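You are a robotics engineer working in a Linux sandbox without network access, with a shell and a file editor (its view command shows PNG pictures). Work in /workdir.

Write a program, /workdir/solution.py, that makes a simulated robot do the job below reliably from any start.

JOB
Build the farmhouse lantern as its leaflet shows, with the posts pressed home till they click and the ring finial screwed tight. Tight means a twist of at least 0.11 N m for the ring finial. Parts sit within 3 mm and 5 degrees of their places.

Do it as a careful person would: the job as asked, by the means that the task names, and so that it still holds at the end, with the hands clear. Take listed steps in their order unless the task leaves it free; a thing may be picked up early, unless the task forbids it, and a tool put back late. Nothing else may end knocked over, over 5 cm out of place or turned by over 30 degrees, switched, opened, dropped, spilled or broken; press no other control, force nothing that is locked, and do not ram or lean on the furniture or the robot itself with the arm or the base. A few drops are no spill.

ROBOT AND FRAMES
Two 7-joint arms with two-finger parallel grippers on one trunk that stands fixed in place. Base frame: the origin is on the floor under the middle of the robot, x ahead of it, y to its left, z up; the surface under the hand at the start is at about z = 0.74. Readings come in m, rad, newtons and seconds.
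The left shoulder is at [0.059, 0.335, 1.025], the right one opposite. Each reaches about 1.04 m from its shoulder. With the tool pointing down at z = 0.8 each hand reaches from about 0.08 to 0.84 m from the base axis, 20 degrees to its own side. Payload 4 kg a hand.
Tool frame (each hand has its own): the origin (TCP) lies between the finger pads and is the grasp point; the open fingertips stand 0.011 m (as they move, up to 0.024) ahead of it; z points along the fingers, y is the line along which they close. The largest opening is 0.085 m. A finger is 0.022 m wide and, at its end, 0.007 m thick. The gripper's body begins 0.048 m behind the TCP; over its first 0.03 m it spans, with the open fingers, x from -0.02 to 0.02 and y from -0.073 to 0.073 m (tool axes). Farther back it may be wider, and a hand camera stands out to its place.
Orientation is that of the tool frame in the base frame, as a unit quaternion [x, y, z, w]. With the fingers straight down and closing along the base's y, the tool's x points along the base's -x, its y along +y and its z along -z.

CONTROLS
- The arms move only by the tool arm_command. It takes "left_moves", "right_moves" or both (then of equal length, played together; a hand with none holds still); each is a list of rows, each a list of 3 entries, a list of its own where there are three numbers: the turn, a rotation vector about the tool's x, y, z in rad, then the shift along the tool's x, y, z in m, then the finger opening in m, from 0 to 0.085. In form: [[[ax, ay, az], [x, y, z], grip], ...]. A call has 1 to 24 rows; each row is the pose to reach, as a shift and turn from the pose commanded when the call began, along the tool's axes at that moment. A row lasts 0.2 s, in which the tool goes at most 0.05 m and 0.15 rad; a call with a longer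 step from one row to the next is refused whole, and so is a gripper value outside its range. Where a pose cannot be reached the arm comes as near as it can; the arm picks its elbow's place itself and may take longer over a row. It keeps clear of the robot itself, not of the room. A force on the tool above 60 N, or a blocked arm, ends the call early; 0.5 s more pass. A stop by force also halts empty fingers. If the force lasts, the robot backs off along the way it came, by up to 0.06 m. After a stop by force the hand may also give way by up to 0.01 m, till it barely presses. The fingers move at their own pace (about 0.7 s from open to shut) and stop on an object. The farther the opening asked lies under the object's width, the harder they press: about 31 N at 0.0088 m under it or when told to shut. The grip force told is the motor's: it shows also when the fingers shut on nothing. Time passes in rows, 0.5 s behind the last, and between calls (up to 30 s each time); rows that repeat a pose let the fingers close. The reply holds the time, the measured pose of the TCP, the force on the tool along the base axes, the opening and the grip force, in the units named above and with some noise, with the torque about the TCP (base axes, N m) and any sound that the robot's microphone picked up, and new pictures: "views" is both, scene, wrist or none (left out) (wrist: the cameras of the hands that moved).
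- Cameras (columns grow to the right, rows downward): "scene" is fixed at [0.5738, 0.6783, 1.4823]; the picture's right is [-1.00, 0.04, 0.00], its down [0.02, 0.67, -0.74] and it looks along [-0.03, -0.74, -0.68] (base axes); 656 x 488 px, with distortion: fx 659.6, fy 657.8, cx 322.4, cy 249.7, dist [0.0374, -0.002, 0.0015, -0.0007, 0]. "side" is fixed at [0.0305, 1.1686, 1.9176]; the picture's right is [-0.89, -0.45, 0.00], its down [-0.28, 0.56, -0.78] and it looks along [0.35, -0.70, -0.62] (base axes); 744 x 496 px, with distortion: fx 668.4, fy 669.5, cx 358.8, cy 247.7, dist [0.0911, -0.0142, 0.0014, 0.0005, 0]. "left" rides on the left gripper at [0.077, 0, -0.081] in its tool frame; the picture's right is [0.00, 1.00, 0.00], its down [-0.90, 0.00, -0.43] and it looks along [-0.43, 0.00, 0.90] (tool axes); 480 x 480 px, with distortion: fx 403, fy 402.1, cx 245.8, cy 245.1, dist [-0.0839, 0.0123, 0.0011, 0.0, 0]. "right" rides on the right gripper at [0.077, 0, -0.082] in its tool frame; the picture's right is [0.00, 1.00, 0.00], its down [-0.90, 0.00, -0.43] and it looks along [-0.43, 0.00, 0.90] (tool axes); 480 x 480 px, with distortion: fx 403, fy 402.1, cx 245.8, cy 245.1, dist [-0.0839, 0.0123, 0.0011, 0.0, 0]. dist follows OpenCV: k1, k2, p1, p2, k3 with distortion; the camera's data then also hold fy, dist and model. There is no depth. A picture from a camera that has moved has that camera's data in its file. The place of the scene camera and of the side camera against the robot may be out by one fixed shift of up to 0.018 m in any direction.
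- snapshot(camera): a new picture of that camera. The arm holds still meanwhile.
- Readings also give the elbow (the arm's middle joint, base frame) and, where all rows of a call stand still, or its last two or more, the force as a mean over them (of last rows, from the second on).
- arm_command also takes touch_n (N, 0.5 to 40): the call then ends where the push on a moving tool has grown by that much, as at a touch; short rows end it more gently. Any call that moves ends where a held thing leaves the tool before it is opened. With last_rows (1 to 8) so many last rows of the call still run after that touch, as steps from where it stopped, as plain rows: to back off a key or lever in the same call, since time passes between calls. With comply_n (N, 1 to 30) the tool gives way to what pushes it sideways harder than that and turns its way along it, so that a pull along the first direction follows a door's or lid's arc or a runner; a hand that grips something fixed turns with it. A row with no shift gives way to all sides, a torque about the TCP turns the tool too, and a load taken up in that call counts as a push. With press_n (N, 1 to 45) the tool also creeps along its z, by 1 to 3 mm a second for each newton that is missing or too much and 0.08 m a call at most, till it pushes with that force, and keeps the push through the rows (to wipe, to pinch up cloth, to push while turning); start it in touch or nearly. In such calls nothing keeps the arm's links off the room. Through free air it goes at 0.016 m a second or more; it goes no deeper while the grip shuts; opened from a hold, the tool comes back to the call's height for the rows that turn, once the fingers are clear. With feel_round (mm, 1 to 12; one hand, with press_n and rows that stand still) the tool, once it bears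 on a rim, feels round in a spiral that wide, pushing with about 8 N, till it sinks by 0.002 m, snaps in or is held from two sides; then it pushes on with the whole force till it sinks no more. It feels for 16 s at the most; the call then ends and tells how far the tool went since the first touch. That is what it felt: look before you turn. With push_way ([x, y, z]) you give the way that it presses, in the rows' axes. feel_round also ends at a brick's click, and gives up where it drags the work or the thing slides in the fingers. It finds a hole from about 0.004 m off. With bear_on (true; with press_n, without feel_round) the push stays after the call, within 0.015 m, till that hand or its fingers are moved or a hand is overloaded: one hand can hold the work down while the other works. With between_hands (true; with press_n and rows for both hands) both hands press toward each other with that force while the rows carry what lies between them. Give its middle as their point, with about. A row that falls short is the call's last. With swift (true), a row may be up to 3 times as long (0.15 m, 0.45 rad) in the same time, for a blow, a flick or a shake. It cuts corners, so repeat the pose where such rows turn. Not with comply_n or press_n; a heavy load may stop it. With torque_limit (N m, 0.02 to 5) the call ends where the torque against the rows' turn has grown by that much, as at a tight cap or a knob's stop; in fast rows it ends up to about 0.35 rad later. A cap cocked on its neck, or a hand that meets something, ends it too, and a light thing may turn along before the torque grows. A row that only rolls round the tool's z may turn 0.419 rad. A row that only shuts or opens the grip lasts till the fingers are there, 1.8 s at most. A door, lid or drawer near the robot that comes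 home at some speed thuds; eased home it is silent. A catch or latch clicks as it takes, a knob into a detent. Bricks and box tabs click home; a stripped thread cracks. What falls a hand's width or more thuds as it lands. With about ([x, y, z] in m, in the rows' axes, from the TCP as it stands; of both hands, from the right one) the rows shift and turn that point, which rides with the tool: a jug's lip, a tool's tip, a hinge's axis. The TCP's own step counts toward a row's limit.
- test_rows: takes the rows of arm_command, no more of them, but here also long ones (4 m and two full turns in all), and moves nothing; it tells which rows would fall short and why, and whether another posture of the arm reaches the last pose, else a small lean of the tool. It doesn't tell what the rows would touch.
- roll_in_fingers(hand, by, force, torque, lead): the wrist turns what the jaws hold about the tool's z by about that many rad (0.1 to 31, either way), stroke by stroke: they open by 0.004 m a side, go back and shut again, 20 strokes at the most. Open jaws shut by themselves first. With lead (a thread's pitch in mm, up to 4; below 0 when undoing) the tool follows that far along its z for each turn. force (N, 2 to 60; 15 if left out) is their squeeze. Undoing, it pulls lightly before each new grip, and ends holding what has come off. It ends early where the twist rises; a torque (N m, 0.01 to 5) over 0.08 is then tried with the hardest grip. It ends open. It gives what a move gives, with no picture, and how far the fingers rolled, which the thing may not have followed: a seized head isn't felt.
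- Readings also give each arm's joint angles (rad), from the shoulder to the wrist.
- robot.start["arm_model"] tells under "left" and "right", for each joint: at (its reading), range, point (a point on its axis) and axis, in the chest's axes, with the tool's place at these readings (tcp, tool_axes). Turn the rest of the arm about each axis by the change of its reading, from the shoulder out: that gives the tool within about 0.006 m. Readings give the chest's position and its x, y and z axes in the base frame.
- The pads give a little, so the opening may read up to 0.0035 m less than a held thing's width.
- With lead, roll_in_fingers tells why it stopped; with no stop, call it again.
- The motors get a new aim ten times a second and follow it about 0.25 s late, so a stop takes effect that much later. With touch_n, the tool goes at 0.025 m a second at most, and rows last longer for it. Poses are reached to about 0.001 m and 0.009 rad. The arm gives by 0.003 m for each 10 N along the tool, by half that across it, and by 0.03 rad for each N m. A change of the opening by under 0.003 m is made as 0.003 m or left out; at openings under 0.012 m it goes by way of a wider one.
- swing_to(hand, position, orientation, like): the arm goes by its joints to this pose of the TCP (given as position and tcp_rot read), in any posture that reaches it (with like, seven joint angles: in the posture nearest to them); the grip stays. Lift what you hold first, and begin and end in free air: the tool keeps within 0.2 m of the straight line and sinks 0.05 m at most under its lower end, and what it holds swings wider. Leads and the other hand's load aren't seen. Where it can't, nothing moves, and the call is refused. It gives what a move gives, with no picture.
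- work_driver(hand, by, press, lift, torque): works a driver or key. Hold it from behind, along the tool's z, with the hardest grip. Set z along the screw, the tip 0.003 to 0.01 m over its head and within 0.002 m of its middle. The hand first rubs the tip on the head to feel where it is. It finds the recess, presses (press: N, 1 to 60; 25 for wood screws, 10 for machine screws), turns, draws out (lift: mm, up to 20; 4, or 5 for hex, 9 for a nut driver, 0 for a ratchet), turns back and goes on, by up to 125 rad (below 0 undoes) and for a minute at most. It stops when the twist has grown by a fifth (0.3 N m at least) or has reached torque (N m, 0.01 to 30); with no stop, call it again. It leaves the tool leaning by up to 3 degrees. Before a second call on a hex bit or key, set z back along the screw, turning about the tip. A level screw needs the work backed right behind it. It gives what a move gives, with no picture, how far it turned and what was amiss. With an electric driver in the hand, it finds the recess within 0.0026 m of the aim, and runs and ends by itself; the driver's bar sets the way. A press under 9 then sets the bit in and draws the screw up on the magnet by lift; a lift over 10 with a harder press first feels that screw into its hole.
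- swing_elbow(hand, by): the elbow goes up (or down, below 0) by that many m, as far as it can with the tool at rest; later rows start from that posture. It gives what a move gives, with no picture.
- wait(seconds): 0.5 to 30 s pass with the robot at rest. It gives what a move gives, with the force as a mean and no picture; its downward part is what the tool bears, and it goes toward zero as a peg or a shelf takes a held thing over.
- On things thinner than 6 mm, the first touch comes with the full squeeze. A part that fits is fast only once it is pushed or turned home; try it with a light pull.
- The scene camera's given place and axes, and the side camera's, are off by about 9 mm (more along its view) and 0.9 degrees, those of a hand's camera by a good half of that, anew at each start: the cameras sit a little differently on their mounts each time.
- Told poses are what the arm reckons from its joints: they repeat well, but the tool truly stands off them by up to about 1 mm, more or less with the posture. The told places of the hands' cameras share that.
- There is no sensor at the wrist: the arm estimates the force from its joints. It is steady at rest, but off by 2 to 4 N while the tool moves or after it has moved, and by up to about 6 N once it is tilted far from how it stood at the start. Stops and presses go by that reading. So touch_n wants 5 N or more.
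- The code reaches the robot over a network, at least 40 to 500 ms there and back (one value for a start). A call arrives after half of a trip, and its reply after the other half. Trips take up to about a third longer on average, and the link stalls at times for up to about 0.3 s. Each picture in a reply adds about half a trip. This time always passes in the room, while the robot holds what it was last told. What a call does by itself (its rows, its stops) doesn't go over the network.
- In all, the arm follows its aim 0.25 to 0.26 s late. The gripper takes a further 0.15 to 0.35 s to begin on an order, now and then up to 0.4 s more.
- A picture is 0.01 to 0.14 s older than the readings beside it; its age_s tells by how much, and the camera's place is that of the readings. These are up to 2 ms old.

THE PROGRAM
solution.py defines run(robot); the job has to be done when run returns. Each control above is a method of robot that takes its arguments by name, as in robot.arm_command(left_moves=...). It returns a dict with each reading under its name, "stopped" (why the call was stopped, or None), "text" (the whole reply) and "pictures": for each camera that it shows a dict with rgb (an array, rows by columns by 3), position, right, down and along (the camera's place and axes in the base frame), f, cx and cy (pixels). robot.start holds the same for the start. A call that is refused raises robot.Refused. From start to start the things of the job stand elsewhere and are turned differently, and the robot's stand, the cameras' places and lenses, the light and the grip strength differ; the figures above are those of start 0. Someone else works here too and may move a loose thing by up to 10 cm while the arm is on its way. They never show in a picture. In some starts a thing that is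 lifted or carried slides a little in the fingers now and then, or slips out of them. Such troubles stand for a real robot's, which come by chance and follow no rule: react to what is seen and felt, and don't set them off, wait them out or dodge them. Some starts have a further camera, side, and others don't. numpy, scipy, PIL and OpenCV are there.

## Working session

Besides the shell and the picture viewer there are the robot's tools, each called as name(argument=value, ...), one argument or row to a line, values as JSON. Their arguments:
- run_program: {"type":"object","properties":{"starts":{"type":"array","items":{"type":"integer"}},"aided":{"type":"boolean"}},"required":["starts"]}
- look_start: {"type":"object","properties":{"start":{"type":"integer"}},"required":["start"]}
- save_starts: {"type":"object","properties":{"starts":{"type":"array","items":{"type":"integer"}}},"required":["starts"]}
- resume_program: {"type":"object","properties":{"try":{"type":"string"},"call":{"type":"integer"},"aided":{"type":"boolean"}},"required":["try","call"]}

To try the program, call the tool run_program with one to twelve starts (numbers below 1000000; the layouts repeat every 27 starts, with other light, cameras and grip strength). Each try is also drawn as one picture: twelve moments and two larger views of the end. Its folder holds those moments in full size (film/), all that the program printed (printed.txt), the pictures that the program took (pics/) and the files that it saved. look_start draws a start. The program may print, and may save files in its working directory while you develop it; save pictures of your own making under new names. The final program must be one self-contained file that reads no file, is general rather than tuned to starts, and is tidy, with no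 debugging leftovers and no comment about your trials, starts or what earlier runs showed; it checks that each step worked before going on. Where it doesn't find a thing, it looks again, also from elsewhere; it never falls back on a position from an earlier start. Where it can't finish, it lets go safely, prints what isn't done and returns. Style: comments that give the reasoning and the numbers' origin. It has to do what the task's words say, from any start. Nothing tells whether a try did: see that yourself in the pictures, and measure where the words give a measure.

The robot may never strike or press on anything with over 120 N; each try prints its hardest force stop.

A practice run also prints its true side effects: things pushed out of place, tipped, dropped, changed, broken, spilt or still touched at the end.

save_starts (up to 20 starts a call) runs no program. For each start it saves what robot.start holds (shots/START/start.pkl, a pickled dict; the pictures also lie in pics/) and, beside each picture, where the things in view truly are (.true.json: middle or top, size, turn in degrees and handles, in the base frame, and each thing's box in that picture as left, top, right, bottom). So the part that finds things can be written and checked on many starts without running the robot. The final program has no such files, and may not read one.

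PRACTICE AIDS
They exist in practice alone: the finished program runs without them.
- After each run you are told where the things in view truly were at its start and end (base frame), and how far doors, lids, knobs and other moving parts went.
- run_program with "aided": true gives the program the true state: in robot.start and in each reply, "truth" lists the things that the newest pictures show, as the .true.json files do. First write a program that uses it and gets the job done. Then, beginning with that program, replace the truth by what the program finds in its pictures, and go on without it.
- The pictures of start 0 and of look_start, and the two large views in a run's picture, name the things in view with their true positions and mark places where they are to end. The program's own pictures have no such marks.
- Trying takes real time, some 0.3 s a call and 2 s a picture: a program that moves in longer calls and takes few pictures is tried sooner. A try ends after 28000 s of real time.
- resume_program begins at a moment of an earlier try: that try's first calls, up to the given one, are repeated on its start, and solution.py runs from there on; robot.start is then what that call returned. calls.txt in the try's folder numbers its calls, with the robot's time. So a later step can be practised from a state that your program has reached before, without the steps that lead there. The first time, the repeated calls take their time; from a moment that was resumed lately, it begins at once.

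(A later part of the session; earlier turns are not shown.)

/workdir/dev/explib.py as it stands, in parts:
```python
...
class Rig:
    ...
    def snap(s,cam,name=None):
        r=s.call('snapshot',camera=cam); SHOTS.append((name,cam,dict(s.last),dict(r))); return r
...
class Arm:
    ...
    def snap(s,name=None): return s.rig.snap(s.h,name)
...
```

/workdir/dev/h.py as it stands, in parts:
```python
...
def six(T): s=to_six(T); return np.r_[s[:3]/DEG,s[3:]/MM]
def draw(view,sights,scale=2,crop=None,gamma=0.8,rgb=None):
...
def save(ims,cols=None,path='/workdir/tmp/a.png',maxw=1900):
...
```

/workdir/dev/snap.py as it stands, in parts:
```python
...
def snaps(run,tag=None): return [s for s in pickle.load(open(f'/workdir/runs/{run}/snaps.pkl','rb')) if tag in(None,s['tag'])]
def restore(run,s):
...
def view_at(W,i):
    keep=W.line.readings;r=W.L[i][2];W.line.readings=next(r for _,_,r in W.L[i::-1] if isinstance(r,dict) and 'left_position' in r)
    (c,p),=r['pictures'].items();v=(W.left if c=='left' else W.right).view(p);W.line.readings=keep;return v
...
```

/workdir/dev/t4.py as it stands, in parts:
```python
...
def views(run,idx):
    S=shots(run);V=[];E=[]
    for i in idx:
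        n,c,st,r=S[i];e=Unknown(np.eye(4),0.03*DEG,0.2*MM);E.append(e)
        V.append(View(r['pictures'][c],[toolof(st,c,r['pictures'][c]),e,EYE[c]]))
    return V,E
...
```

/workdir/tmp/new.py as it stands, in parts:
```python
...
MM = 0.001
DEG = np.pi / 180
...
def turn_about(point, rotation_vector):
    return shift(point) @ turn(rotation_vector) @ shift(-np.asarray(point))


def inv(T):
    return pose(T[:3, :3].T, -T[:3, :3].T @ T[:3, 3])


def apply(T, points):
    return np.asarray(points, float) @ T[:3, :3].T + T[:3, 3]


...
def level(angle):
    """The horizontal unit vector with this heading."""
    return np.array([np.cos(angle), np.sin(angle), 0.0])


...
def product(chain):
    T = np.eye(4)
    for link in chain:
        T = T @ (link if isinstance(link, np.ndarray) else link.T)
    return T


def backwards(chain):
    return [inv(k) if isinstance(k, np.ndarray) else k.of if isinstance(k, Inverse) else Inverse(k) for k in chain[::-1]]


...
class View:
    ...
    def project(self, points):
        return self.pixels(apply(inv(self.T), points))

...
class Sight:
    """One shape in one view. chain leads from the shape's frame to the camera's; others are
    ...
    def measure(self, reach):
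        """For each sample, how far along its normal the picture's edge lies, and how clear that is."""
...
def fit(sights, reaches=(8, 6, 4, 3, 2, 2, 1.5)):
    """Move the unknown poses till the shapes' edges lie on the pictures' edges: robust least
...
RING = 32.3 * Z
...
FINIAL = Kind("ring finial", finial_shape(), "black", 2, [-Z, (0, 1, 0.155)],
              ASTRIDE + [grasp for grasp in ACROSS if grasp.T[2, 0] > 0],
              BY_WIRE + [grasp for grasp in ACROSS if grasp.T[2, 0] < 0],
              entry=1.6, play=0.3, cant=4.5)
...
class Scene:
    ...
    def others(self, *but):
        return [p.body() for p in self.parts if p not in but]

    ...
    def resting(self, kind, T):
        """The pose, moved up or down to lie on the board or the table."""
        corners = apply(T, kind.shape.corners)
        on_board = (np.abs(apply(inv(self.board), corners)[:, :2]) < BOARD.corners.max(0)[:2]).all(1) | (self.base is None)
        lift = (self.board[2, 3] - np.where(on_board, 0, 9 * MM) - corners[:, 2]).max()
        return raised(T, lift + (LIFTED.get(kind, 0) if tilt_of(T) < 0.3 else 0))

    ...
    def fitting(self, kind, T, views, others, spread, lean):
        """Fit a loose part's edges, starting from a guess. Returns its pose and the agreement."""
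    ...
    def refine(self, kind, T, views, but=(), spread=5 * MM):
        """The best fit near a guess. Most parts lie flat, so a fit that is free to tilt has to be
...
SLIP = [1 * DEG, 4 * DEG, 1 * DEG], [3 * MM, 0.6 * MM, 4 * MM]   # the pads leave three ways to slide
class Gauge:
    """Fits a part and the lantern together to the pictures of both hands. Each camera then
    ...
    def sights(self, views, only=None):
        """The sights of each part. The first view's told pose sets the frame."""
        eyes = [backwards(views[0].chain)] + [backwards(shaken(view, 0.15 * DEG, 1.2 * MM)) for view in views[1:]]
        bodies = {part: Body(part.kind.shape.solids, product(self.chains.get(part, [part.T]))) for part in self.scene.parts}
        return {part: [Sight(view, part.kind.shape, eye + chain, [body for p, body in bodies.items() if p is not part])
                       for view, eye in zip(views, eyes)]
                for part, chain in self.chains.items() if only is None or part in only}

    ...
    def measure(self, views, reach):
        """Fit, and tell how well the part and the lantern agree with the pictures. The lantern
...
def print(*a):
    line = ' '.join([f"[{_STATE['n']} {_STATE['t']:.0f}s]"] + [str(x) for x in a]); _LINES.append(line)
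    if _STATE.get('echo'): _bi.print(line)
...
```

```bash
cd /workdir && grep -v "     \|done:" runs/025_start139/log.txt; grep -n "finial" runs/025_start139/log.txt | head -40 | cut -c1-220; cat dev/s17.py; cat dev/h.py
```

```text
[478 896s] ring finial: the ring finial is no longer where it was
[496 972s] ring finial: the ring finial is no longer where it was
[514 1047s] ring finial: the ring finial is no longer where it was
[532 1123s] ring finial: the ring finial is no longer where it was
[550 1198s] ring finial: the ring finial is no longer where it was
[566 1272s] ring finial: the ring finial is no longer where it was
[584 1345s] ring finial: the ring finial is no longer where it was
[602 1420s] ring finial: the ring finial is no longer where it was
11:[19 61s]      seek ring finial 0 3.5s 
14:[19 61s]      seek ring finial 1 2.5s 
231:[474 891s]      refine ring finial edges 0.55 colour [0.59 1.  ] moved [-0.01 -2.28 -0.35  1.86 -0.3  -0.07] 
232:[476 893s]      refine ring finial edges 0.47 colour [0.58 1.  ] moved [ 0.    1.24  0.19 -0.7   0.04 -0.06] 
233:[478 896s]      refine ring finial edges 0.28 colour [0.49 1.  ] moved [-0.01 -2.16 -0.34  0.64 -0.22  0.18] 
234:[478 896s] ring finial: the ring finial is no longer where it was
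236:[486 931s]      gauge_free ring finial False agree 0.18 lantern 0.89 base [-0.12  0.52 -0.2  -0.32] error [0. 0. 0. 0. 0. 0.] to go 5.90 yaw -180 
237:[488 948s]      seek ring finial 0 1.0s 
238:[488 948s]      seek ring finial 1 1.0s 
241:[492 967s]      refine ring finial edges 0.61 colour [0.56 1.  ] moved [-0.    1.4   0.22 -0.95  0.05 -0.24] 
242:[494 969s]      refine ring finial edges 0.42 colour [0.5 1. ] moved [-0.    0.   -0.   -0.07 -0.09  0.  ] 
243:[496 972s]      refine ring finial edges 0.35 colour [0.41 1.  ] moved [-0.   -2.76 -0.43  0.37 -0.    0.74] 
244:[496 972s] ring finial: the ring finial is no longer where it was
246:[504 1006s]      gauge_free ring finial False agree 0.18 lantern 0.88 base [-0.12  0.49 -0.26 -0.13] error [0. 0. 0. 0. 0. 0.] to go 5.90 yaw -180 
247:[506 1022s]      seek ring finial 0 1.1s 
248:[506 1022s]      seek ring finial 1 1.1s 
251:[510 1042s]      refine ring finial edges 0.57 colour [0.55 1.  ] moved [ -0.   -19.21  -2.98   6.62  -0.19   1.08] 
252:[512 1044s]      refine ring finial edges 0.50 colour [0.56 1.  ] moved [-0.    4.5   0.7  -1.57  0.98 -0.14] 
253:[514 1047s]      refine ring finial edges 0.36 colour [0.45 1.  ] moved [-0.    0.63  0.1  -0.66 -1.14 -0.24] 
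254:[514 1047s] ring finial: the ring finial is no longer where it was
256:[522 1082s]      gauge_free ring finial False agree 0.17 lantern 0.88 base [-0.1   0.44 -0.05 -0.15] error [0. 0. 0. 0. 0. 0.] to go 5.90 yaw -180 
257:[524 1098s]      seek ring finial 0 1.0s 
258:[524 1098s]      seek ring finial 1 1.0s 
261:[528 1118s]      refine ring finial edges 0.65 colour [0.57 1.  ] moved [-0.    1.17  0.18 -0.88  0.12 -0.67] 
262:[530 1121s]      refine ring finial edges 0.44 colour [0.52 1.  ] moved [-0.   -0.65 -0.1   0.34 -0.05  0.1 ] 
263:[532 1123s]      refine ring finial edges 0.32 colour [0.41 1.  ] moved [ 0.   -1.73 -0.27 -0.17 -0.02  0.7 ] 
264:[532 1123s] ring finial: the ring finial is no longer where it was
266:[540 1158s]      gauge_free ring finial False agree 0.18 lantern 0.88 base [-0.13  0.2  -0.23 -0.38] error [0. 0. 0. 0. 0. 0.] to go 5.90 yaw -180 
267:[542 1174s]      seek ring finial 0 1.0s 
268:[542 1174s]      seek ring finial 1 1.0s 
271:[546 1194s]      refine ring finial edges 0.62 colour [0.56 1.  ] moved [-0.    1.15  0.18 -0.82  0.07 -0.43] 
272:[548 1196s]      refine ring finial edges 0.47 colour [0.52 1.  ] moved [-0.    0.19  0.03 -0.11 -0.1   0.09] 
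273:[550 1198s]      refine ring finial edges 0.31 colour [0.42 1.  ] moved [-0.   -2.51 -0.39  0.02  0.03  0.46] 
274:[550 1198s] ring finial: the ring finial is no longer where it was
276:[558 1234s]      gauge_free ring finial False agree 0.18 lantern 0.88 base [-0.1   0.57 -0.17 -0.18] error [0. 0. 0. 0. 0. 0.] to go 5.90 yaw -180 
277:[560 1250s]      seek ring finial 0 1.0s 
278:[560 1250s]      seek ring finial 1 0.9s 
281:[564 1269s]      refine ring finial edges 0.59 colour [0.56 1.  ] moved [-0.    1.06  0.16 -0.99 -0.05 -0.03] 
282:[566 1272s]      refine ring finial edges 0.44 colour [0.5 1. ] moved [-0.    0.53  0.08 -0.49 -0.04 -0.08] 
283:[566 1272s] ring finial: the ring finial is no longer where it was
exec(open('/workdir/dev/snap.py').read())
ims=[]
for arg in sys.argv[1:]:
    run,n=arg.split(':');n=int(n);s=[s for s in snaps(run,'check') if s['n']==n][0]
    W=restore(run,s);p=W.part;v=view_at(W,n);T,e=W.scene.refine(p.kind,p.T,[v],[p],spread=2.5*MM)
    S=Sight(v,p.kind.shape,backwards(v.chain)+[T]);print(arg,round(e,2),apply(T,p.kind.shape.middle),T[:3,2],T[:3,1])
    ims.append(cv2.resize(draw(v,[S],3,'auto',0.6),(420,420)))
save(ims,3)
import sys,pickle,glob,time
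import numpy as np
np.set_printoptions(precision=3,suppress=True,linewidth=170)
for _f in sorted(glob.glob('/workdir/src/[a-z]_*.py')): exec(compile(open(_f).read(),_f,'exec'),globals())
from PIL import Image
def six(T): s=to_six(T); return np.r_[s[:3]/DEG,s[3:]/MM]
def draw(view,sights,scale=2,crop=None,gamma=0.8,rgb=None):
    im=(255*((view.picture['rgb'] if rgb is None else rgb)/255.)**gamma).astype(np.uint8)
    im=cv2.resize(im,None,fx=scale,fy=scale,interpolation=cv2.INTER_CUBIC)
    pts=[]
    for s in sights:
        if s.view is not view or not len(s.samples): continue
        s.measure(2.2)
        for a,o,c in zip(s.at,s.offset,s.clear):
            col=(0,255,0) if abs(o)<1.2 and c>0.25 else (255,0,0)
            cv2.circle(im,tuple(np.round(((a+0.5)*scale-0.5)*16).astype(int)),12,col,-1,cv2.LINE_AA,4)
        pts.append(s.at)
    if crop=='auto' and pts:
        p=np.vstack(pts);lo=np.maximum(p.min(0)-12,0).astype(int);hi=(p.max(0)+12).astype(int);crop=(lo[0],lo[1],hi[0],hi[1])
    if crop and crop!='auto': im=im[crop[1]*scale:crop[3]*scale,crop[0]*scale:crop[2]*scale]
    return im
def save(ims,cols=None,path='/workdir/tmp/a.png',maxw=1900):
    cols=cols or len(ims); rows=[]
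    for k in range(0,len(ims),cols):
        r=ims[k:k+cols];H=max(o.shape[0] for o in r)
        rows.append(np.hstack([np.pad(o,((0,H-o.shape[0]+2),(0,2),(0,0))) for o in r]))
    W=max(r.shape[1] for r in rows)
    M=np.vstack([np.pad(r,((0,0),(0,W-r.shape[1]),(0,0))) for r in rows])
    f=min(1,maxw/M.shape[1],1500/M.shape[0])
    if f<1: M=cv2.resize(M,None,fx=f,fy=f,interpolation=cv2.INTER_AREA)
    Image.fromarray(M).save(path)
class Still:
    Refused=RuntimeError
    def __init__(s,start): s.start=start
TRUE={'base':'lantern base','candle holder':'candle holder','wreath':'boxwood candle ring','candle':'pillar candle','post':'corner post','panel':'cross panel','top frame':'top frame','roof':'lantern roof','disc':'roof disc','ring finial':'ring finial'}
def versus(kind,T,truth):
    c=apply(T,kind.shape.middle);L=[t for t in truth if t['name']==TRUE[kind.name]]
    if not L: return 'no truth'
    t=min(L,key=lambda t:norm(np.array(t['centre'])-c))
    return f"{kind.name:13s} d {np.round((c-t['centre'])*1000,1)} tilt {tilt_of(T)/DEG:.1f}/{t['tilt']} yaw {wrap(yaw_of(T)/DEG-t['yaw'],90) if kind.turns else 0:.1f}"
def _desc(T): return f"lean {angle_between(T[:3,2],-Z)/DEG:.0f} cam {heading(T[:3,0])/DEG:.0f} at {T[:3,3]}"
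```

```bash
cd /workdir && cat src/b_view.py src/e_find.py
```

```text
# ------------------------------------------------------------------------------------------
# Pictures, and fitting shapes to their edges
# ------------------------------------------------------------------------------------------

class Unknown:
    """A pose to be estimated, with its prior spread about and along its own axes."""

    def __init__(self, T, turn_sigma, shift_sigma):
        self.T = self.prior = np.array(T, float)
        self.sigma = np.r_[np.broadcast_to(turn_sigma, 3), np.broadcast_to(shift_sigma, 3)]


class Inverse:
    """The inverse of an Unknown, as a link in a chain of poses."""

    def __init__(self, of):
        self.of = of

    @property
    def T(self):
        return inv(self.of.T)


def product(chain):
    T = np.eye(4)
    for link in chain:
        T = T @ (link if isinstance(link, np.ndarray) else link.T)
    return T


def backwards(chain):
    return [inv(k) if isinstance(k, np.ndarray) else k.of if isinstance(k, Inverse) else Inverse(k) for k in chain[::-1]]


def slopes(chain, points, gains, unknowns):
    """How gains . (chain @ points) changes with small turns and shifts of the unknowns."""
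    rows = np.zeros((len(points), 6 * len(unknowns)))
    for k, link in enumerate(chain):
        inverted = isinstance(link, Inverse)
        for column, unknown in enumerate(unknowns):
            if unknown is (link.of if inverted else link):
                cut = k if inverted else k + 1
                local = gains @ product(chain[:cut])[:3, :3]
                moved = np.c_[np.cross(apply(product(chain[cut:]), points), local), local]
                rows[:, 6 * column:6 * column + 6] += -moved if inverted else moved
    return rows


def sample(image, pixels):
    """Bilinear look-up for any array of pixel places."""
    flat = pixels.reshape(-1, 2).astype(np.float32)
    padded = np.pad(flat, ((0, -len(flat) % 1024), (0, 0))).reshape(-1, 1024, 2)
    values = cv2.remap(image, padded, None, cv2.INTER_LINEAR, borderMode=cv2.BORDER_REPLICATE)
    return values.reshape((-1,) + image.shape[2:])[:len(flat)].reshape(pixels.shape[:-1] + image.shape[2:])


class View:
    """One picture. chain is the camera's pose as a product of known and unknown poses; screens
    are the bodies of the robot as they stood when it was taken."""

    def __init__(self, picture, chain, screens=()):
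        self.picture, self.chain, self.screens = picture, list(chain), list(screens)
        self.focal = np.array([picture["f"], picture.get("fy", picture["f"])])
        self.centre = np.array([picture["cx"], picture["cy"]])
        self.dist = np.asarray(picture.get("dist", np.zeros(5)), float)
        self.size = np.array(picture["rgb"].shape[1::-1])

    @cached_property
    def image(self):
        return cv2.GaussianBlur(self.picture["rgb"].astype(np.float32), (0, 0), 0.6)

    @cached_property
    def colours(self):
        return colours(self.image)

    @property
    def T(self):
        return product(self.chain)

    def pixels(self, points):
        """Camera frame to pixels, by OpenCV's lens model. What is behind or far aside lands far out."""
        p = np.clip(points[..., :2] / np.maximum(points[..., 2:], 1e-3), -1.5, 1.5)
        x, y = p[..., 0], p[..., 1]
        k1, k2, p1, p2, k3 = self.dist
        r2 = x * x + y * y
        radial = 1 + r2 * (k1 + r2 * (k2 + r2 * k3))
        bent = np.stack([x * radial + 2 * p1 * x * y + p2 * (r2 + 2 * x * x),
                         y * radial + p1 * (r2 + 2 * y * y) + 2 * p2 * x * y], -1)
        return bent * self.focal + self.centre

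    def project(self, points):
        return self.pixels(apply(inv(self.T), points))

    def inside(self, pixels, border=3):
        return ((pixels > border) & (pixels < self.size - 1 - border)).all(-1)

    def on_plane(self, pixels, z):
        """The points at height z that these pixels look at."""
        K = np.array([[self.focal[0], 0, self.centre[0]], [0, self.focal[1], self.centre[1]], [0, 0, 1]])
        flat = cv2.undistortPoints(np.asarray(pixels, float).reshape(-1, 1, 2), K, self.dist)[:, 0]
        T = self.T
        rays = np.c_[flat, np.ones(len(flat))] @ T[:3, :3].T
        return T[:3, 3] + rays * ((z - T[2, 3]) / np.minimum(rays[:, 2], -1e-3))[:, None]

    def hidden(self, points, bodies):
        """Which of these points (base frame) lie behind the robot or one of the bodies."""
        eye = self.T[:3, 3]
        hidden = np.zeros(len(points), bool)
        for body in self.screens + list(bodies):
            back = inv(body.T)
            local, lens = apply(back, points), apply(back, eye)
            for solid in body.solids:
                if solid.distance(lens) > 3 * MM:
                    hidden |= solid.hides(lens, local, 0.8 * MM)
        return hidden


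class Sight:
    """One shape in one view. chain leads from the shape's frame to the camera's; others are
    the bodies that may stand in front of it."""

    FAINT = 2.5  # grey levels per pixel; the grain alone gives up to about 2

    def __init__(self, view, shape, chain, others=()):
        self.view, self.shape, self.chain, self.others = view, shape, chain, others
        self.grain = max(1.0, shape.leaves * view.focal[0] / max(product(chain)[2, 3], 0.05))   # pixels that count as one
        self.choose()

    @cached_property
    def image(self):
        if not self.shape.leaves:
            return self.view.image
        return cv2.GaussianBlur(40 * (1 - self.view.colours["green"]), (0, 0), 0.4 * self.grain)[..., None]

    def choose(self):
        """Keep the edge samples that can be seen from the camera."""
        M = product(self.chain)
        eye = inv(M)[:3, 3]
        s = self.shape.samples
        towards = unit(eye - s[:, :3])
        first, second = (s[:, 6:9] * towards).sum(1), (s[:, 9:12] * towards).sum(1)
        # A crease beside a face that is seen nearly edge-on merges with that face's far edge.
        keep = ((first > 0) != (second > 0)) | ((s[:, 12] > 0) & (np.minimum(first, second) > 0.08))
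        s = s[keep & (np.abs((s[:, 3:6] * towards).sum(1)) < 0.998)]
        s = s[self.view.inside(self.view.pixels(apply(M, s[:, :3])))]
        if len(s):
            for solid in self.shape.solids:
                s = s[~solid.hides(eye, s[:, :3], -0.25 * MM)]
            s = s[~self.view.hidden(apply(self.view.T @ M, s[:, :3]), self.others)]
        self.samples = s

    def lay_out(self):
        """Pixels of the samples, their outward normals in the picture, and how many pixels a
        sample moves along that normal for a step in the camera's frame."""
        M, s = product(self.chain), self.samples
        points = apply(M, s[:, :3])
        self.at = self.view.pixels(points)
        slope = np.stack([self.view.pixels(points + 1e-5 * axis) - self.at for axis in np.eye(3)], -1) / 1e-5
        along = np.einsum("nij,nj->ni", slope, s[:, 3:6] @ M[:3, :3].T)
        normal = unit(along[:, ::-1] * [1, -1])
        gain = np.einsum("ni,nij->nj", normal, slope)
        sign = np.where((gain * ((s[:, 6:9] + s[:, 9:12]) @ M[:3, :3].T)).sum(1) < 0, -1.0, 1.0)[:, None]
        self.normal, self.gain = normal * sign * self.grain, gain * sign / self.grain
        # Samples closer than two pixels tell the same thing, so they share one vote.
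        self.vote = np.minimum(norm(along) * self.shape.SPACING * MM / (2 * self.grain), 1.0)

    def measure(self, reach):
        """For each sample, how far along its normal the picture's edge lies, and how clear that is."""
        self.lay_out()
        steps = np.arange(-reach - 1.5, reach + 1.6, 0.5)
        line = self.at[:, None] + steps[:, None] * self.normal[:, None]
        beside = (self.normal[:, ::-1] * [1, -1])[:, None]
        profile = sum(sample(self.image, line + k * beside) for k in (-1, 0, 1)) / 3
        change = profile[:, 2:] - profile[:, :-2]
        strength = np.sqrt((change ** 2).mean(-1))
        strength[(self.samples[:, 13:] > 0) & (change.sum(-1) < 0)] = 0
        before, here, after = strength[:, :-2], strength[:, 1:-1], strength[:, 2:]
        peak = (here >= before) & (here > after) & (here > self.FAINT)
        offset = steps[2:-2] + 0.25 * (before - after) / np.minimum(before - 2 * here + after, -1e-6) * peak
        merit = peak * np.sqrt(here) * np.exp(-0.5 * (offset / (0.7 * reach)) ** 2)
        best = np.arange(len(merit)), merit.argmax(1)
        self.offset = offset[best]
        self.clear = np.where(merit[best] > 0, np.clip(here[best] / 12, 0, 1), 0.0)

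    def matched(self, within):
        """The votes of the samples that lie on an edge, and the votes of all that should show."""
        if not len(self.samples):
            return 0.0, 0.0
        self.measure(within + 1)
        return float(self.vote @ ((np.abs(self.offset) < within) & (self.clear > 0.25))), float(self.vote.sum())


def agreement(sights, within=1.2):
    """The share of the expected edges that the pictures show; a mere glimpse counts for little."""
    hits, total = np.sum([(0.0, 0.0)] + [sight.matched(within) for sight in sights], 0)
    return hits / (total + 8)


def unknowns_of(sights):
    links = [link.of if isinstance(link, Inverse) else link for sight in sights for link in sight.chain]
    return list({id(link): link for link in links if isinstance(link, Unknown)}.values())


def fit(sights, reaches=(8, 6, 4, 3, 2, 2, 1.5)):
    """Move the unknown poses till the shapes' edges lie on the pictures' edges: robust least
    squares, with the search narrowing from round to round. One edge is found to about 0.15 px,
    but its samples all err alike; counting 1 px for each keeps the priors at their due weight."""
    unknowns = unknowns_of(sights)
    prior = np.concatenate([u.sigma for u in unknowns]) ** -2
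    for number, reach in enumerate(reaches):
        if number in (2, 5):
            for sight in sights:
                sight.choose()
        seen = [sight for sight in sights if len(sight.samples)]
        if not seen:
            return
        for sight in seen:
            sight.measure(reach)
        J = np.vstack([slopes(sight.chain, sight.samples[:, :3], sight.gain, unknowns) for sight in seen])
        offsets = np.concatenate([sight.offset for sight in seen])
        weights = np.concatenate([sight.clear * sight.vote for sight in seen])
        away = np.concatenate([to_six(inv(u.prior) @ u.T) for u in unknowns])
        step = np.zeros(len(prior))
        for scale in (0.8, 0.5, 0.3, 0.25):
            robust = weights / (1 + ((offsets - J @ step) / (scale * reach)) ** 2) ** 2
            step = np.linalg.solve(J.T @ (J * robust[:, None]) + np.diag(prior), J.T @ (robust * offsets) - prior * away)
        for k, u in enumerate(unknowns):
            u.T = u.T @ from_six(step[6 * k:6 * k + 6])


def doubt(sights, chain, points):
    """How well these sights can tell points at the end of chain (worst sigma; z counts by half)."""
    unknowns = unknowns_of(sights)
    H = np.diag(np.concatenate([u.sigma for u in unknowns]) ** -2)
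    for sight in sights:
        if len(sight.samples):
            sight.lay_out()
            J = slopes(sight.chain, sight.samples[:, :3], sight.gain, unknowns)
            H += J.T @ (J * sight.vote[:, None])
    J = slopes(chain, np.repeat(points, 3, 0), np.tile([X, Y, Z / 2], (len(points), 1)), unknowns)
    return float(np.sqrt(np.diag(J @ np.linalg.solve(H, J.T)).max()))


# ------------------------------------------------------------------------------------------
# Finding parts by their colour and their silhouette
# ------------------------------------------------------------------------------------------

def ramp(x, zero, one):
    return np.clip((x - zero) / (one - zero), 0, 1)


def colours(image):
    """How white, black and green each pixel is, from 0 to 1. Hue and brightness are taken as
    logarithms against the wooden board in the same picture, which cancels the camera's cast
    and exposure. Against the board the table is 0.65 less warm and the white parts 0.35 less."""
    r, g, b = np.log(image + 6).transpose(2, 0, 1)
    warm, red, light = r - b, r - g, (r + g + b) / 3
    lit = light > np.percentile(light, 90) - 0.9
    wood = lit & (warm > 0.33) & (red > 0.1)
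    ground = wood | (lit & (warm < -0.08))
    green = ramp(g - np.maximum(r, b), 0.0, 0.1) * ramp(g - (r + b) / 2, 0.1, 0.18)
    warm = warm - (np.median(warm[wood]) if wood.mean() > 0.03 else 0.48)
    red = red - (np.median(red[wood]) if wood.mean() > 0.03 else 0.17)
    light = light - np.median(light[ground] if ground.mean() > 0.05 else light[lit])
    no_wood, no_table = ramp(red, -0.035, -0.075), ramp(warm, -0.56, -0.47)
    # Black faces that mirror the lamps are nearly as bright as the table in the shade.
    black = np.maximum(ramp(light, -0.85, -1.15), no_wood * ramp(light, -0.42 + 0.15 * no_table, -0.62 + 0.15 * no_table))
    white = no_wood * no_table * ramp(light, -0.8, -0.55)
    return {"white": white * (1 - green), "black": black * (1 - green), "green": green, "any": np.maximum.reduce([white, black, green])}


def silhouette(view, solids, T, size, corner=(0, 0), scale=1.0):
    """A mask of the pixels that solids cover, in a window of the picture at some scale."""
    mask = np.zeros((size[1], size[0]), np.uint8)
    points = apply(inv(view.T) @ T, np.vstack([solid.corners for solid in solids]))
    pixels = np.round(((view.pixels(points) + 0.5 - corner) * scale - 0.5) * 8).astype(np.int32)
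    first = 0
    for solid in solids:
        these = slice(first, first + len(solid.corners))
        first = these.stop
        if points[these, 2].max() > 0.01:
            cv2.fillConvexPoly(mask, cv2.convexHull(pixels[these]), 1, cv2.LINE_8, 3)
    return mask


def grown(mask, by):
    return cv2.dilate(mask, cv2.getStructuringElement(cv2.MORPH_ELLIPSE, (2 * by + 1, 2 * by + 1)))


class Scan:
    """What one view says about a colour: +1 where it shows, -1 where it doesn't, and 0 where
    the robot or a body that is accounted for may hide it."""

    GRAIN = 1.5 * MM   # the size of a pixel at which silhouettes are compared

    def __init__(self, view, colour, bodies):
        self.view = view
        covered = sum(silhouette(view, body.solids, body.T, view.size) for body in view.screens + list(bodies))
        self.known = 1 - grown((covered + np.zeros(view.size[::-1], np.uint8) > 0).astype(np.uint8), 2).astype(np.float32)
        self.signs = (2 * view.colours[colour] - 1).astype(np.float32) * self.known

    def window(self, image, corner, size, scale):
        M = np.array([[1, 0, corner[0] * scale], [0, 1, corner[1] * scale]]) / scale + [[0, 0, 0.5 / scale - 0.5]] * 2
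        return cv2.warpAffine(image, M, tuple(size), flags=cv2.INTER_LINEAR | cv2.WARP_INVERSE_MAP)

    def template(self, shape, T):
        """Weights that sum to 1/2 inside the silhouette and to -1/2 in a band round it."""
        points = apply(inv(self.view.T) @ T, shape.corners)
        pixels = self.view.pixels(points)
        if points[:, 2].min() < 0.03 or (pixels.max(0) < 0).any() or (pixels.min(0) > self.view.size).any():
            return None
        scale = min(1.0, points[:, 2].mean() / self.view.focal[0] / self.GRAIN)
        corner = pixels.min(0) - 6 / scale
        size = (np.ptp(pixels, axis=0) * scale + 12).astype(int)
        inner = silhouette(self.view, shape.solids, T, size, corner, scale)
        band = grown(inner, 4) - grown(inner, 1)
        return (inner / inner.sum() - band / band.sum()).astype(np.float32) / 2, corner, size, scale

    def verdict(self, shape, T):
        """How well the silhouette fits (1 at best), and the share of it that could be seen. A clear
        band counts only as far as the inside shows too."""
        made = self.template(shape, T)
        if made is None:
            return 0.0, 0.0
        weights, *frame = made
        known = self.window(self.known, *frame)
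        inside, both = (np.maximum(weights, 0) * known).sum(), (np.abs(weights) * known).sum()
        share = min(both, 2.5 * inside)
        return float((weights * self.window(self.signs, *frame)).sum() * share / max(both, 1e-6)), float(share)

    def slide(self, shape, T, reach):
        """The best score within reach of a pose, sliding on the level, and the pose that has it."""
        made = self.template(shape, T)
        if made is None:
            return 0.0, T
        weights, corner, size, scale = made
        rim = int(reach / self.GRAIN)
        area = self.window(self.signs, corner - rim / scale, size + 2 * rim, scale)
        _, score, _, best = cv2.minMaxLoc(cv2.matchTemplate(area, weights, cv2.TM_CCORR))
        middle = apply(T, shape.middle)
        moved = self.view.on_plane(self.view.project(middle) + (np.array(best) - rim) / scale, middle[2])[0]
        return score, shift(moved - middle) @ T

    def promising(self, shape, T, reach):
        """Whether there is enough of the colour near a pose to make up half the silhouette."""
        made = self.template(shape, T)
        if made is None:
            return False
        weights, corner, size, scale = made
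        rim = int(reach / self.GRAIN) + (size.max() - size) // 2
        return (self.window(self.signs, corner - rim / scale, size + 2 * rim, scale) > 0).sum() > 0.45 * (weights > 0).sum()


def verdict(scans, shape, T):
    """The silhouette's fit over several views. What is less than 0.8 in sight loses in proportion."""
    scores, shares = np.array([scan.verdict(shape, T) for scan in scans]).T
    return float(scores @ shares / max(shares @ shares, 0.8 * shares.max(), 1e-6)), float(shares.max())
```

```bash
cd /workdir && cat tmp/ed1.py; grep -n "refine ring finial\|take \|no longer" runs/025_start140/log.txt | tail -22 | cut -c1-200; cat > dev/s18.py <<'E'
exec(open('/workdir/dev/snap.py').read())
ims=[]
for arg in sys.argv[1:]:
    run,n=arg.split(':');n=int(n);s=[s for s in snaps(run,'check') if s['n']==n][0]
    W=restore(run,s);p=W.part;v=view_at(W,n);sc=W.scene;kind=p.kind
    T,e=sc.refine(p.kind,p.T,[v],[p],spread=2.5*MM)
    t=time.time();middle=apply(T,kind.shape.middle);R=[]
    for by in (15,30):
        for way in range(0,360,45):
            S=sc.resting(kind,turn_about(middle,level(way*DEG)*by*DEG)@T)
            R.append(sc.fitting(kind,S,[v],sc.others(p),4*MM,8*DEG))
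    R.sort(key=lambda r:-r[1])
    print(arg,'flat',round(e,2),'time',round(time.time()-t,2))
    for T2,e2 in R[:4]: print('   ',round(e2,2),apply(T2,kind.shape.middle)*1000,T2[:3,2],T2[:3,1],'rest',round((sc.resting(kind,T2)-T2)[2,3]*1000,1))
    S=Sight(v,p.kind.shape,backwards(v.chain)+[R[0][0]])
    ims.append(cv2.resize(draw(v,[S],3,'auto',0.6),(400,400)))
save(ims,3)
E
OMP_NUM_THREADS=1 python3 dev/s18.py 025_start139:474 025_start139:476 025_start139:478 025_start139:492 025_start139:510
```

```text
import re
def sub(f,a,b,n=1):
    s=open('src/'+f).read(); assert s.count(a)>=1,(f,a); assert n==0 or s.count(a)==n,(f,a,s.count(a)); open('src/'+f,'w').write(s.replace(a,b))
def span(f,start,end,new):
    s=open('src/'+f).read(); i=s.index(start); j=s.index(end,i); open('src/'+f,'w').write(s[:i]+new+s[j:])
229:[443 786s]      approach left take lean 14 cam -75 at [0.55 0.11 0.78] | leave lean 14 cam -15 at [ 0.66 -0.01  0.99]
234:[453 812s]      take width 49.8 in hand [ 0.    0.28  0.    0.18  0.   -0.08]
242:[475 855s]      approach right take lean 0 cam 81 at [ 0.5  -0.14  0.77] | leave lean 99 cam -150 at [ 0.64 -0.03  1.02]
244:[479 868s]      refine ring finial edges 0.76 colour [0.67 1.  ] moved [ 0.   11.47  1.78 -2.2  -0.43  2.82] 
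245:[481 874s]      refine ring finial edges 0.44 colour [0.51 1.  ] moved [ 0.    1.52  0.24  0.8  -1.    2.42] 
246:[483 876s]      refine ring finial edges 0.34 colour [0.41 1.  ] moved [ 0.01  1.55  0.24 -0.09 -0.44  1.91] 
247:[483 876s] ring finial: the ring finial is no longer where it was
252:[496 940s]      approach right take lean 0 cam 77 at [ 0.5  -0.14  0.77] | leave lean 99 cam -150 at [ 0.64 -0.03  1.02]
254:[499 951s]      refine ring finial edges 0.70 colour [0.67 1.  ] moved [-0.    0.41  0.06  0.7  -0.47  0.57] 
255:[501 956s]      refine ring finial edges 0.50 colour [0.56 1.  ] moved [-0.    0.54  0.08  0.01 -0.68  0.63] 
256:[503 959s]      refine ring finial edges 0.33 colour [0.46 1.  ] moved [-0.01  0.1   0.02 -0.98 -0.24  0.3 ] 
257:[503 959s] ring finial: the ring finial is no longer where it was
262:[516 1023s]      approach right take lean 0 cam 70 at [ 0.51 -0.14  0.77] | leave lean 99 cam -150 at [ 0.64 -0.02  1.02]
264:[519 1035s]      refine ring finial edges 0.68 colour [0.59 1.  ] moved [-0.    1.39  0.22  0.93 -0.44  3.12] 
265:[521 1039s]      refine ring finial edges 0.55 colour [0.56 1.  ] moved [ 3.04  0.41 -1.81 -0.36  3.15  0.64] 
266:[523 1041s]      refine ring finial edges 0.45 colour [0.57 1.  ] moved [ 2.07 -0.   -2.62  0.15  1.7   0.07] 
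271:[539 1105s]      approach right take lean 5 cam 36 at [ 0.48 -0.13  0.77] | leave lean 98 cam -63 at [ 0.65 -0.03  1.02]
273:[542 1115s]      refine ring finial edges 0.90 colour [0.86 1.  ] moved [ 0.01 -0.1  -0.03  0.47  0.34 -0.55] 
274:[544 1117s]      refine ring finial edges 0.89 colour [0.83 1.  ] moved [-0.   -0.04 -0.01  0.33 -0.11  0.12] 
275:[546 1120s]      refine ring finial edges 0.86 colour [0.73 1.  ] moved [-0.41 -0.19 -3.5  -0.25 -0.56 -0.02] 
276:[549 1125s]      take width 41.4 in hand [-0.    0.09 -0.    0.21  0.    0.04]
284:[583 1173s]      approach right take lean 4 cam -46 at [ 0.66 -0.01  1.03] | leave lean 0 cam -46 at [ 0.66 -0.01  1.03]
025_start139:474 flat 0.55 time 0.3
    0.92 [ 506.053 -248.95   749.489] [ 0.214  0.977 -0.006] [ 0.402 -0.094 -0.911] rest 1.3
    0.78 [ 506.816 -249.044  750.125] [ 0.066  0.994 -0.084] [ 0.395 -0.103 -0.913] rest 0.6
    0.77 [ 506.826 -249.092  749.77 ] [ 0.061  0.995 -0.074] [ 0.383 -0.092 -0.919] rest 0.6
    0.77 [ 506.802 -249.113  749.725] [ 0.072  0.994 -0.078] [ 0.395 -0.101 -0.913] rest 1.0
025_start139:476 flat 0.47 time 0.31
    0.92 [ 505.787 -249.354  749.333] [ 0.214  0.977 -0.017] [ 0.389 -0.101 -0.916] rest 1.1
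    0.92 [ 505.791 -249.299  749.389] [ 0.214  0.977 -0.013] [ 0.388 -0.097 -0.917] rest 1.2
    0.92 [ 505.812 -249.28   749.458] [ 0.214  0.977 -0.015] [ 0.394 -0.101 -0.914] rest 1.1
    0.76 [ 506.533 -249.291  749.866] [ 0.072  0.995 -0.07 ] [ 0.387 -0.092 -0.918] rest 0.6
025_start139:478 flat 0.28 time 0.31
    0.86 [ 506.006 -248.771  750.495] [0.21  0.978 0.001] [ 0.4   -0.085 -0.912] rest 0.5
    0.86 [ 505.976 -249.012  750.144] [ 0.211  0.977 -0.004] [ 0.391 -0.088 -0.916] rest 0.7
    0.86 [ 505.997 -249.088  750.019] [ 0.211  0.977 -0.006] [ 0.393 -0.091 -0.915] rest 0.7
    0.86 [ 506.007 -249.092  750.065] [ 0.211  0.977 -0.007] [ 0.398 -0.093 -0.913] rest 0.7
025_start139:492 flat 0.61 time 0.31
    0.92 [ 505.769 -249.     749.487] [ 0.214  0.977 -0.   ] [ 0.388 -0.085 -0.918] rest 1.4
    0.92 [ 505.704 -249.015  749.511] [ 0.213  0.977 -0.002] [ 0.385 -0.086 -0.919] rest 1.4
    0.92 [ 505.799 -249.086  749.344] [ 0.214  0.977 -0.006] [ 0.391 -0.092 -0.916] rest 1.4
    0.92 [ 505.797 -248.996  749.505] [ 0.214  0.977 -0.001] [ 0.392 -0.087 -0.916] rest 1.4
025_start139:510 flat 0.57 time 0.29
    0.77 [ 506.682 -248.822  751.099] [ 0.051  0.996 -0.07 ] [ 0.403 -0.084 -0.911] rest -0.3
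    0.77 [ 506.639 -249.182  750.27 ] [ 0.045  0.995 -0.086] [ 0.399 -0.097 -0.912] rest 0.5
    0.76 [ 506.776 -248.921  750.93 ] [ 0.039  0.996 -0.085] [ 0.408 -0.094 -0.908] rest -0.0
    0.76 [ 506.568 -249.164  750.279] [ 0.05   0.996 -0.077] [ 0.393 -0.09  -0.915] rest 0.3
```

```bash
cd /workdir && grep -n "done: disc" -A32 runs/025_start148/log.txt | cut -c1-220; cat dev/s13.py
```

```text
240:[484 940s] done: disc
241-[488 958s]      approach right take lean 2 cam 138 at [ 0.53 -0.18  0.77] | leave lean 99 cam 167 at [ 0.65 -0.08  1.02]
242-[488 958s]      viewpoint left lean 95 cam 120 at [0.61 0.02 0.99] 2.1s
243-[492 972s]      refine ring finial edges 0.86 colour [0.82 1.  ] moved [ 0.02 -0.31 -0.04  0.43  0.53 -0.76] 
244-[495 979s]      refine ring finial edges 0.88 colour [0.78 1.  ] moved [-0.    0.19  0.03 -0.1  -0.01 -0.64] 
245-[497 982s]      refine ring finial edges 0.87 colour [0.67 1.  ] moved [-0.02 -0.07 -0.   -0.06 -0.3   0.05] 
246-[499 990s]      take width 41.6 in hand [-0.    0.12 -0.   -0.18  0.    0.07]
247-[513 1010s]      swing_to right False posture off [-0.72  0.49 -1.19 -0.03 -0.01  0.76  0.83] pose [ 0.29 -0.09 -0.21  0.23  0.02 -0.25]
248-[515 1010s]      gauge_held ring finial agree 0.61 lantern 0.87 slid [-0.28  0.32  0.03 -1.79 -0.12 -0.96] base [-0.04  0.79  0.31 -0.87] 2.4s
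249-[515 1010s]      align feet [-0.87 -1.15 39.12] turn [ 0.36 -0.14  0.  ] 
250-[521 1018s]      gauge_held ring finial agree 0.64 lantern 0.86 slid [-0.42  0.51  0.13 -0.06 -0.14 -0.16] base [0.01 0.41 0.17 0.49] 2.4s
251-[521 1018s]      align feet [-0.37 -0.5   5.18] turn [ 0.27  0.23 -0.  ] 
252-[524 1025s]      sink feet [0.23 0.73 0.86] turn [ 0.83 -0.1   0.  ]
253-[526 1029s]      arm_command right  ['heard: thud'] F [0.4, -0.8, 1.2]
254-[528 1029s]      gauge_free ring finial False agree 0.06 lantern 0.89 base [-0.02 -0.68 -0.42  0.17] error [ 0.83 -0.1   0.   -0.35  0.68  0.86] to go 6.76 yaw -45 
255-[528 1029s] ring finial: the ring finial isn't at its seat
256-[540 1074s]      follow_lantern True  0.4s
257-[540 1074s]      gauge_free ring finial False agree 0.09 lantern 0.87 base [ 0.01  0.05 -0.08  0.  ] error [0. 0. 0. 0. 0. 0.] to go 5.90 yaw -180 
258-[542 1092s]      seek ring finial 0 0.1s 
259-[542 1092s]      seek ring finial 0 0.1s 
260-[548 1102s]      seek ring finial 1 1.5s 
261-[554 1118s] ring finial: the ring finial can't be put on a bare spot
262-[560 1143s]      follow_lantern True  0.4s
263-[560 1143s]      gauge_free ring finial False agree 0.09 lantern 0.87 base [ 0.01  0.12 -0.35  0.01] error [0. 0. 0. 0. 0. 0.] to go 5.90 yaw -180 
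264-[562 1156s]      seek ring finial 1 1.2s 
265-[568 1175s] ring finial: the ring finial can't be put on a bare spot
266-[574 1200s]      follow_lantern True  0.4s
267-[580 1222s] ring finial: the ring finial can't be put on a bare spot
268-[586 1247s]      follow_lantern True  0.4s
269-[592 1265s] ring finial: the ring finial can't be put on a bare spot
270-[598 1290s]      follow_lantern True  0.3s
271-[598 1290s]      gauge_free ring finial False agree 0.09 lantern 0.87 base [-0.03 -0.29 -0.14  0.12] error [0. 0. 0. 0. 0. 0.] to go 5.90 yaw -180 
272-[600 1302s]      seek ring finial 1 1.1s 
exec(open('/workdir/dev/snap.py').read())
run=sys.argv[1];ims=[]
for s in snaps(run,'held'):
    if str(s['n']) not in sys.argv[2:]: continue
    W=restore(run,s);part=W.part;views=[view_at(W,s['n']-1),view_at(W,s['n'])]
    G=W.gauge_held(part,W.seat,views);S=G.sights(views);allS=sum(S.values(),[]);fit(allS,(2,1.5,1.5))
    feet=apply(product(G.chains[part]),part.kind.feet)
    for v in views:
        p=v.project(feet);lo=np.maximum(p.min(0)-45,0).astype(int);hi=np.minimum(p.max(0)+45,480).astype(int)
        ims.append(draw(v,allS,5,(lo[0],lo[1],hi[0],hi[1]),0.6))
save(ims,2)
```

```bash
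cd /workdir && cat > dev/s19.py <<'E'
exec(open('/workdir/dev/snap.py').read())
# held finial: try turns about the ring's axis and others
ims=[]
for arg in sys.argv[1:]:
    run,n=arg.split(':');n=int(n);s=[s for s in snaps(run,'held') if s['n']==n][0]
    W=restore(run,s);part=W.part;views=[view_at(W,n-1),view_at(W,n)]
    ring=apply(part.local,RING*MM);R=[]
    for sig in (1,5):
        SLIP[0][0]=SLIP[0][2]=sig*DEG
        for a in (-15,-10,-5,0,5,10,15):
            grip=turn_about(ring,part.local[:3,1]*a*DEG)@part.local
            G=Gauge(W.scene,W.seat,part,(views[0].chain[0],grip)).measure(views,5);R.append(G)
            print(arg,sig,a,round(G.agreement,2),six(G.grip@inv(part.local)), 'foot', (apply(G.grip,[0,0,0])-apply(part.local,[0,0,0]))*1000)
    G=max(R,key=lambda g:g.agreement);S=G.sights(views);allS=sum(S.values(),[]);fit(allS,(2,1.5,1.5))
    feet=apply(product(G.chains[part]),part.kind.shape.corners)
    for v in views:
        p=v.project(feet);lo=np.maximum(p.min(0)-25,0).astype(int);hi=np.minimum(p.max(0)+25,480).astype(int)
        ims.append(draw(v,allS,3,(lo[0],lo[1],hi[0],hi[1]),0.6))
save(ims,2)
E
OMP_NUM_THREADS=1 python3 dev/s19.py 025_start148:521
```

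```text
025_start148:521 1 -15 0.59 [  1.341   0.633 -14.605  -0.125  -0.027  -0.086] foot [-1.088  8.153  0.18 ]
025_start148:521 1 -10 0.58 [ 0.792  0.72  -9.991 -0.146 -0.078 -0.178] foot [-0.96   5.518  0.161]
025_start148:521 1 -5 0.61 [-0.009  0.764 -5.115 -0.176 -0.167 -0.124] foot [-0.616  2.774  0.316]
025_start148:521 1 0 0.65 [-0.401  0.484  0.035 -0.054 -0.142 -0.165] foot [ 0.065 -0.067  0.169]
025_start148:521 1 5 0.71 [-1.506  0.856  6.01  -0.081 -0.371 -0.29 ] foot [ 1.168 -3.373  0.451]
025_start148:521 1 10 0.76 [-2.126  1.114  9.068 -0.091 -0.387 -0.322] foot [ 1.875 -4.896  0.693]
025_start148:521 1 15 0.69 [-2.932  1.403 14.553 -0.111 -0.512 -0.389] foot [ 3.308 -7.696  0.992]
025_start148:521 5 -15 0.6 [  0.855   0.755 -13.974  -0.112  -0.145  -0.176] foot [-1.029  7.773  0.195]
025_start148:521 5 -10 0.62 [  0.388   0.89  -11.002  -0.165  -0.242  -0.228] foot [-0.972  6.037  0.252]
025_start148:521 5 -5 0.76 [-2.369  1.3    7.51  -0.157 -0.533 -0.3  ] foot [ 1.504 -4.135  0.848]
025_start148:521 5 0 0.77 [-2.387  1.286  7.853 -0.099 -0.528 -0.389] foot [ 1.633 -4.312  0.757]
025_start148:521 5 5 0.76 [-2.505  1.333  8.316 -0.08  -0.554 -0.437] foot [ 1.765 -4.559  0.761]
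025_start148:521 5 10 0.76 [-2.553  1.347  8.483 -0.066 -0.564 -0.455] foot [ 1.818 -4.646  0.76 ]
025_start148:521 5 15 0.76 [-2.581  1.374  8.546 -0.066 -0.564 -0.459] foot [ 1.839 -4.672  0.776]
```

View /workdir/tmp/a.png

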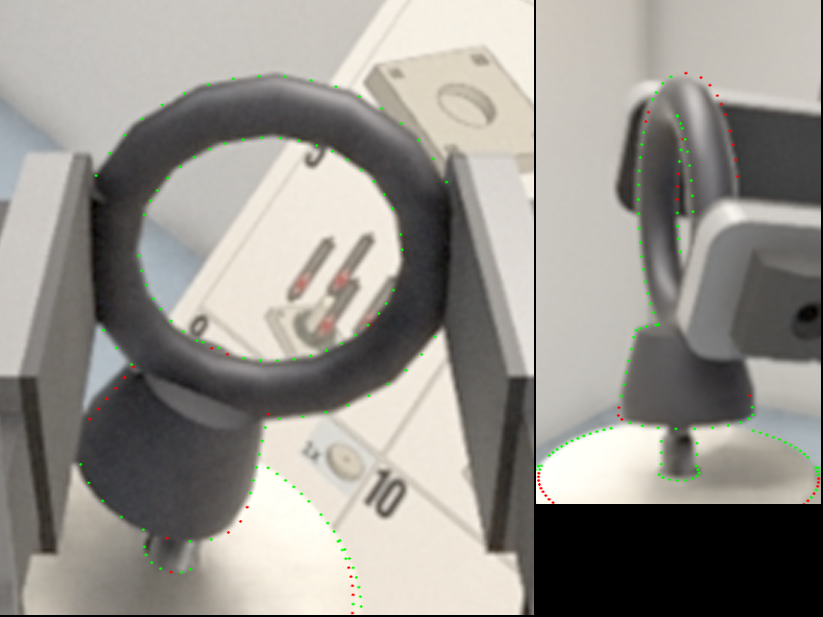

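```bash
cd /workdir && cat > dev/s20.py <<'E'
exec(open('/workdir/dev/snap.py').read())
import os
for run in sorted(os.listdir('/workdir/runs')):
    if not os.path.exists(f'/workdir/runs/{run}/snaps.pkl') or int(run[:3])<20: continue
    S=[s for s in snaps(run,'held') if s['seat'] and s['seat'][0]=='ring finial']
    for s in S[:2]:
        try:
            n=s['n'];W=restore(run,s);part=W.part;views=[view_at(W,n-1),view_at(W,n)]
        except Exception as e: print(run,'x',e);continue
        if part.kind is not FINIAL: continue
        def skew(T): y=T[1,:3]*np.sign(T[1,0]); return np.degrees(np.arctan2(y[2],y[0]))
        R=[]
        for sig in (1,5):
            SLIP[0][0]=SLIP[0][2]=sig*DEG
            R.append(Gauge(W.scene,W.seat,part,(views[0].chain[0],part.local)).measure(views,5))
        print(run,n,'width',round(part.width*1000,1),'skew',round(skew(part.local),1),'->',[(round(skew(g.grip),1),round(g.agreement,2)) for g in R],six(R[1].grip@inv(part.local)))
E
OMP_NUM_THREADS=1 python3 dev/s20.py
```

```text
021_start109 x not enough values to unpack (expected 1, got 0)
021_start109 x not enough values to unpack (expected 1, got 0)
021_start111 x not enough values to unpack (expected 1, got 0)
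021_start111 x not enough values to unpack (expected 1, got 0)
021_start115 x not enough values to unpack (expected 1, got 0)
021_start115 x not enough values to unpack (expected 1, got 0)
022_start109 516 width 42.9 skew 0.0 -> [(np.float64(1.5), np.float64(0.76)), (np.float64(3.1), np.float64(0.79))] [-1.425  1.389  2.892 -0.141 -0.497 -0.88 ]
022_start109 522 width 42.9 skew 1.5 -> [(np.float64(2.6), np.float64(0.78)), (np.float64(3.0), np.float64(0.79))] [-1.06   0.291  1.356  0.188 -0.386 -0.369]
022_start111 548 width 42.8 skew 0.0 -> [(np.float64(0.7), np.float64(0.78)), (np.float64(0.9), np.float64(0.79))] [-3.425  0.258  0.409 -0.101  0.024 -0.388]
022_start111 554 width 42.8 skew 0.7 -> [(np.float64(0.7), np.float64(0.78)), (np.float64(0.5), np.float64(0.79))] [-1.405  0.547 -0.397 -0.011 -0.414 -0.218]
022_start116 614 width 42.8 skew 0.0 -> [(np.float64(0.2), np.float64(0.83)), (np.float64(0.3), np.float64(0.83))] [ 0.267  0.069  0.324  0.165  0.014 -0.041]
022_start116 620 width 42.8 skew 0.2 -> [(np.float64(0.3), np.float64(0.78)), (np.float64(0.4), np.float64(0.77))] [ 0.163 -0.049  0.18   0.022  0.047 -0.039]
022_start124 775 width 6.9 skew 0.0 -> [(np.float64(-63.4), np.float64(0.72)), (np.float64(66.2), np.float64(0.72))] [-1.657  0.205  0.735 -0.307 -0.637  0.001]
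022_start124 781 width 6.9 skew -68.9 -> [(np.float64(-76.6), np.float64(0.66)), (np.float64(58.7), np.float64(0.66))] [-0.572 -0.593  1.506  0.195 -0.365  0.601]
022_start133 502 width 42.9 skew 0.0 -> [(np.float64(-0.9), np.float64(0.78)), (np.float64(-1.8), np.float64(0.78))] [ 0.303  1.881 -1.75   0.757 -0.046 -1.569]
022_start133 508 width 42.9 skew -0.9 -> [(np.float64(-1.3), np.float64(0.78)), (np.float64(-1.8), np.float64(0.77))] [ 0.06   0.072 -0.876  0.093 -0.001 -0.209]
025_start137 495 width 42.8 skew 0.0 -> [(np.float64(0.8), np.float64(0.82)), (np.float64(1.0), np.float64(0.82))] [-1.074  0.168  0.848  0.005  0.102 -0.188]
025_start137 501 width 42.8 skew 0.8 -> [(np.float64(1.0), np.float64(0.8)), (np.float64(1.0), np.float64(0.8))] [-0.298 -0.159  0.199  0.022 -0.075  0.049]
025_start140 566 width 41.4 skew -30.0 -> [(np.float64(-29.6), np.float64(0.85)), (np.float64(-29.2), np.float64(0.86))] [-0.586  0.406  0.707 -0.556  0.526 -0.27 ]
025_start140 572 width 41.4 skew -29.6 -> [(np.float64(-29.4), np.float64(0.85)), (np.float64(-29.0), np.float64(0.85))] [ 0.17   0.184  0.659 -0.127  0.137  0.072]
025_start141 568 width 42.9 skew 0.0 -> [(np.float64(-0.4), np.float64(0.75)), (np.float64(-0.5), np.float64(0.75))] [ 0.226 -0.794 -0.491 -0.288  0.029  0.407]
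025_start141 568 width 42.9 skew 0.0 -> [(np.float64(-0.5), np.float64(0.75)), (np.float64(-0.5), np.float64(0.76))] [ 0.113 -0.563 -0.519 -0.166 -0.004  0.2  ]
025_start148 515 width 41.6 skew 15.0 -> [(np.float64(15.1), np.float64(0.59)), (np.float64(23.2), np.float64(0.74))] [-2.484  1.321  7.947 -1.951 -0.838 -1.053]
025_start148 521 width 41.6 skew 15.1 -> [(np.float64(15.2), np.float64(0.65)), (np.float64(23.2), np.float64(0.77))] [-2.387  1.286  7.853 -0.099 -0.528 -0.389]
025_start149 501 width 42.8 skew 0.0 -> [(np.float64(-0.3), np.float64(0.86)), (np.float64(-0.3), np.float64(0.86))] [-0.51   0.639 -0.329 -0.028 -0.166 -1.203]
025_start149 507 width 42.8 skew -0.3 -> [(np.float64(-0.3), np.float64(0.82)), (np.float64(-0.0), np.float64(0.81))] [-0.026  0.216  0.239  0.06  -0.009 -0.191]
```

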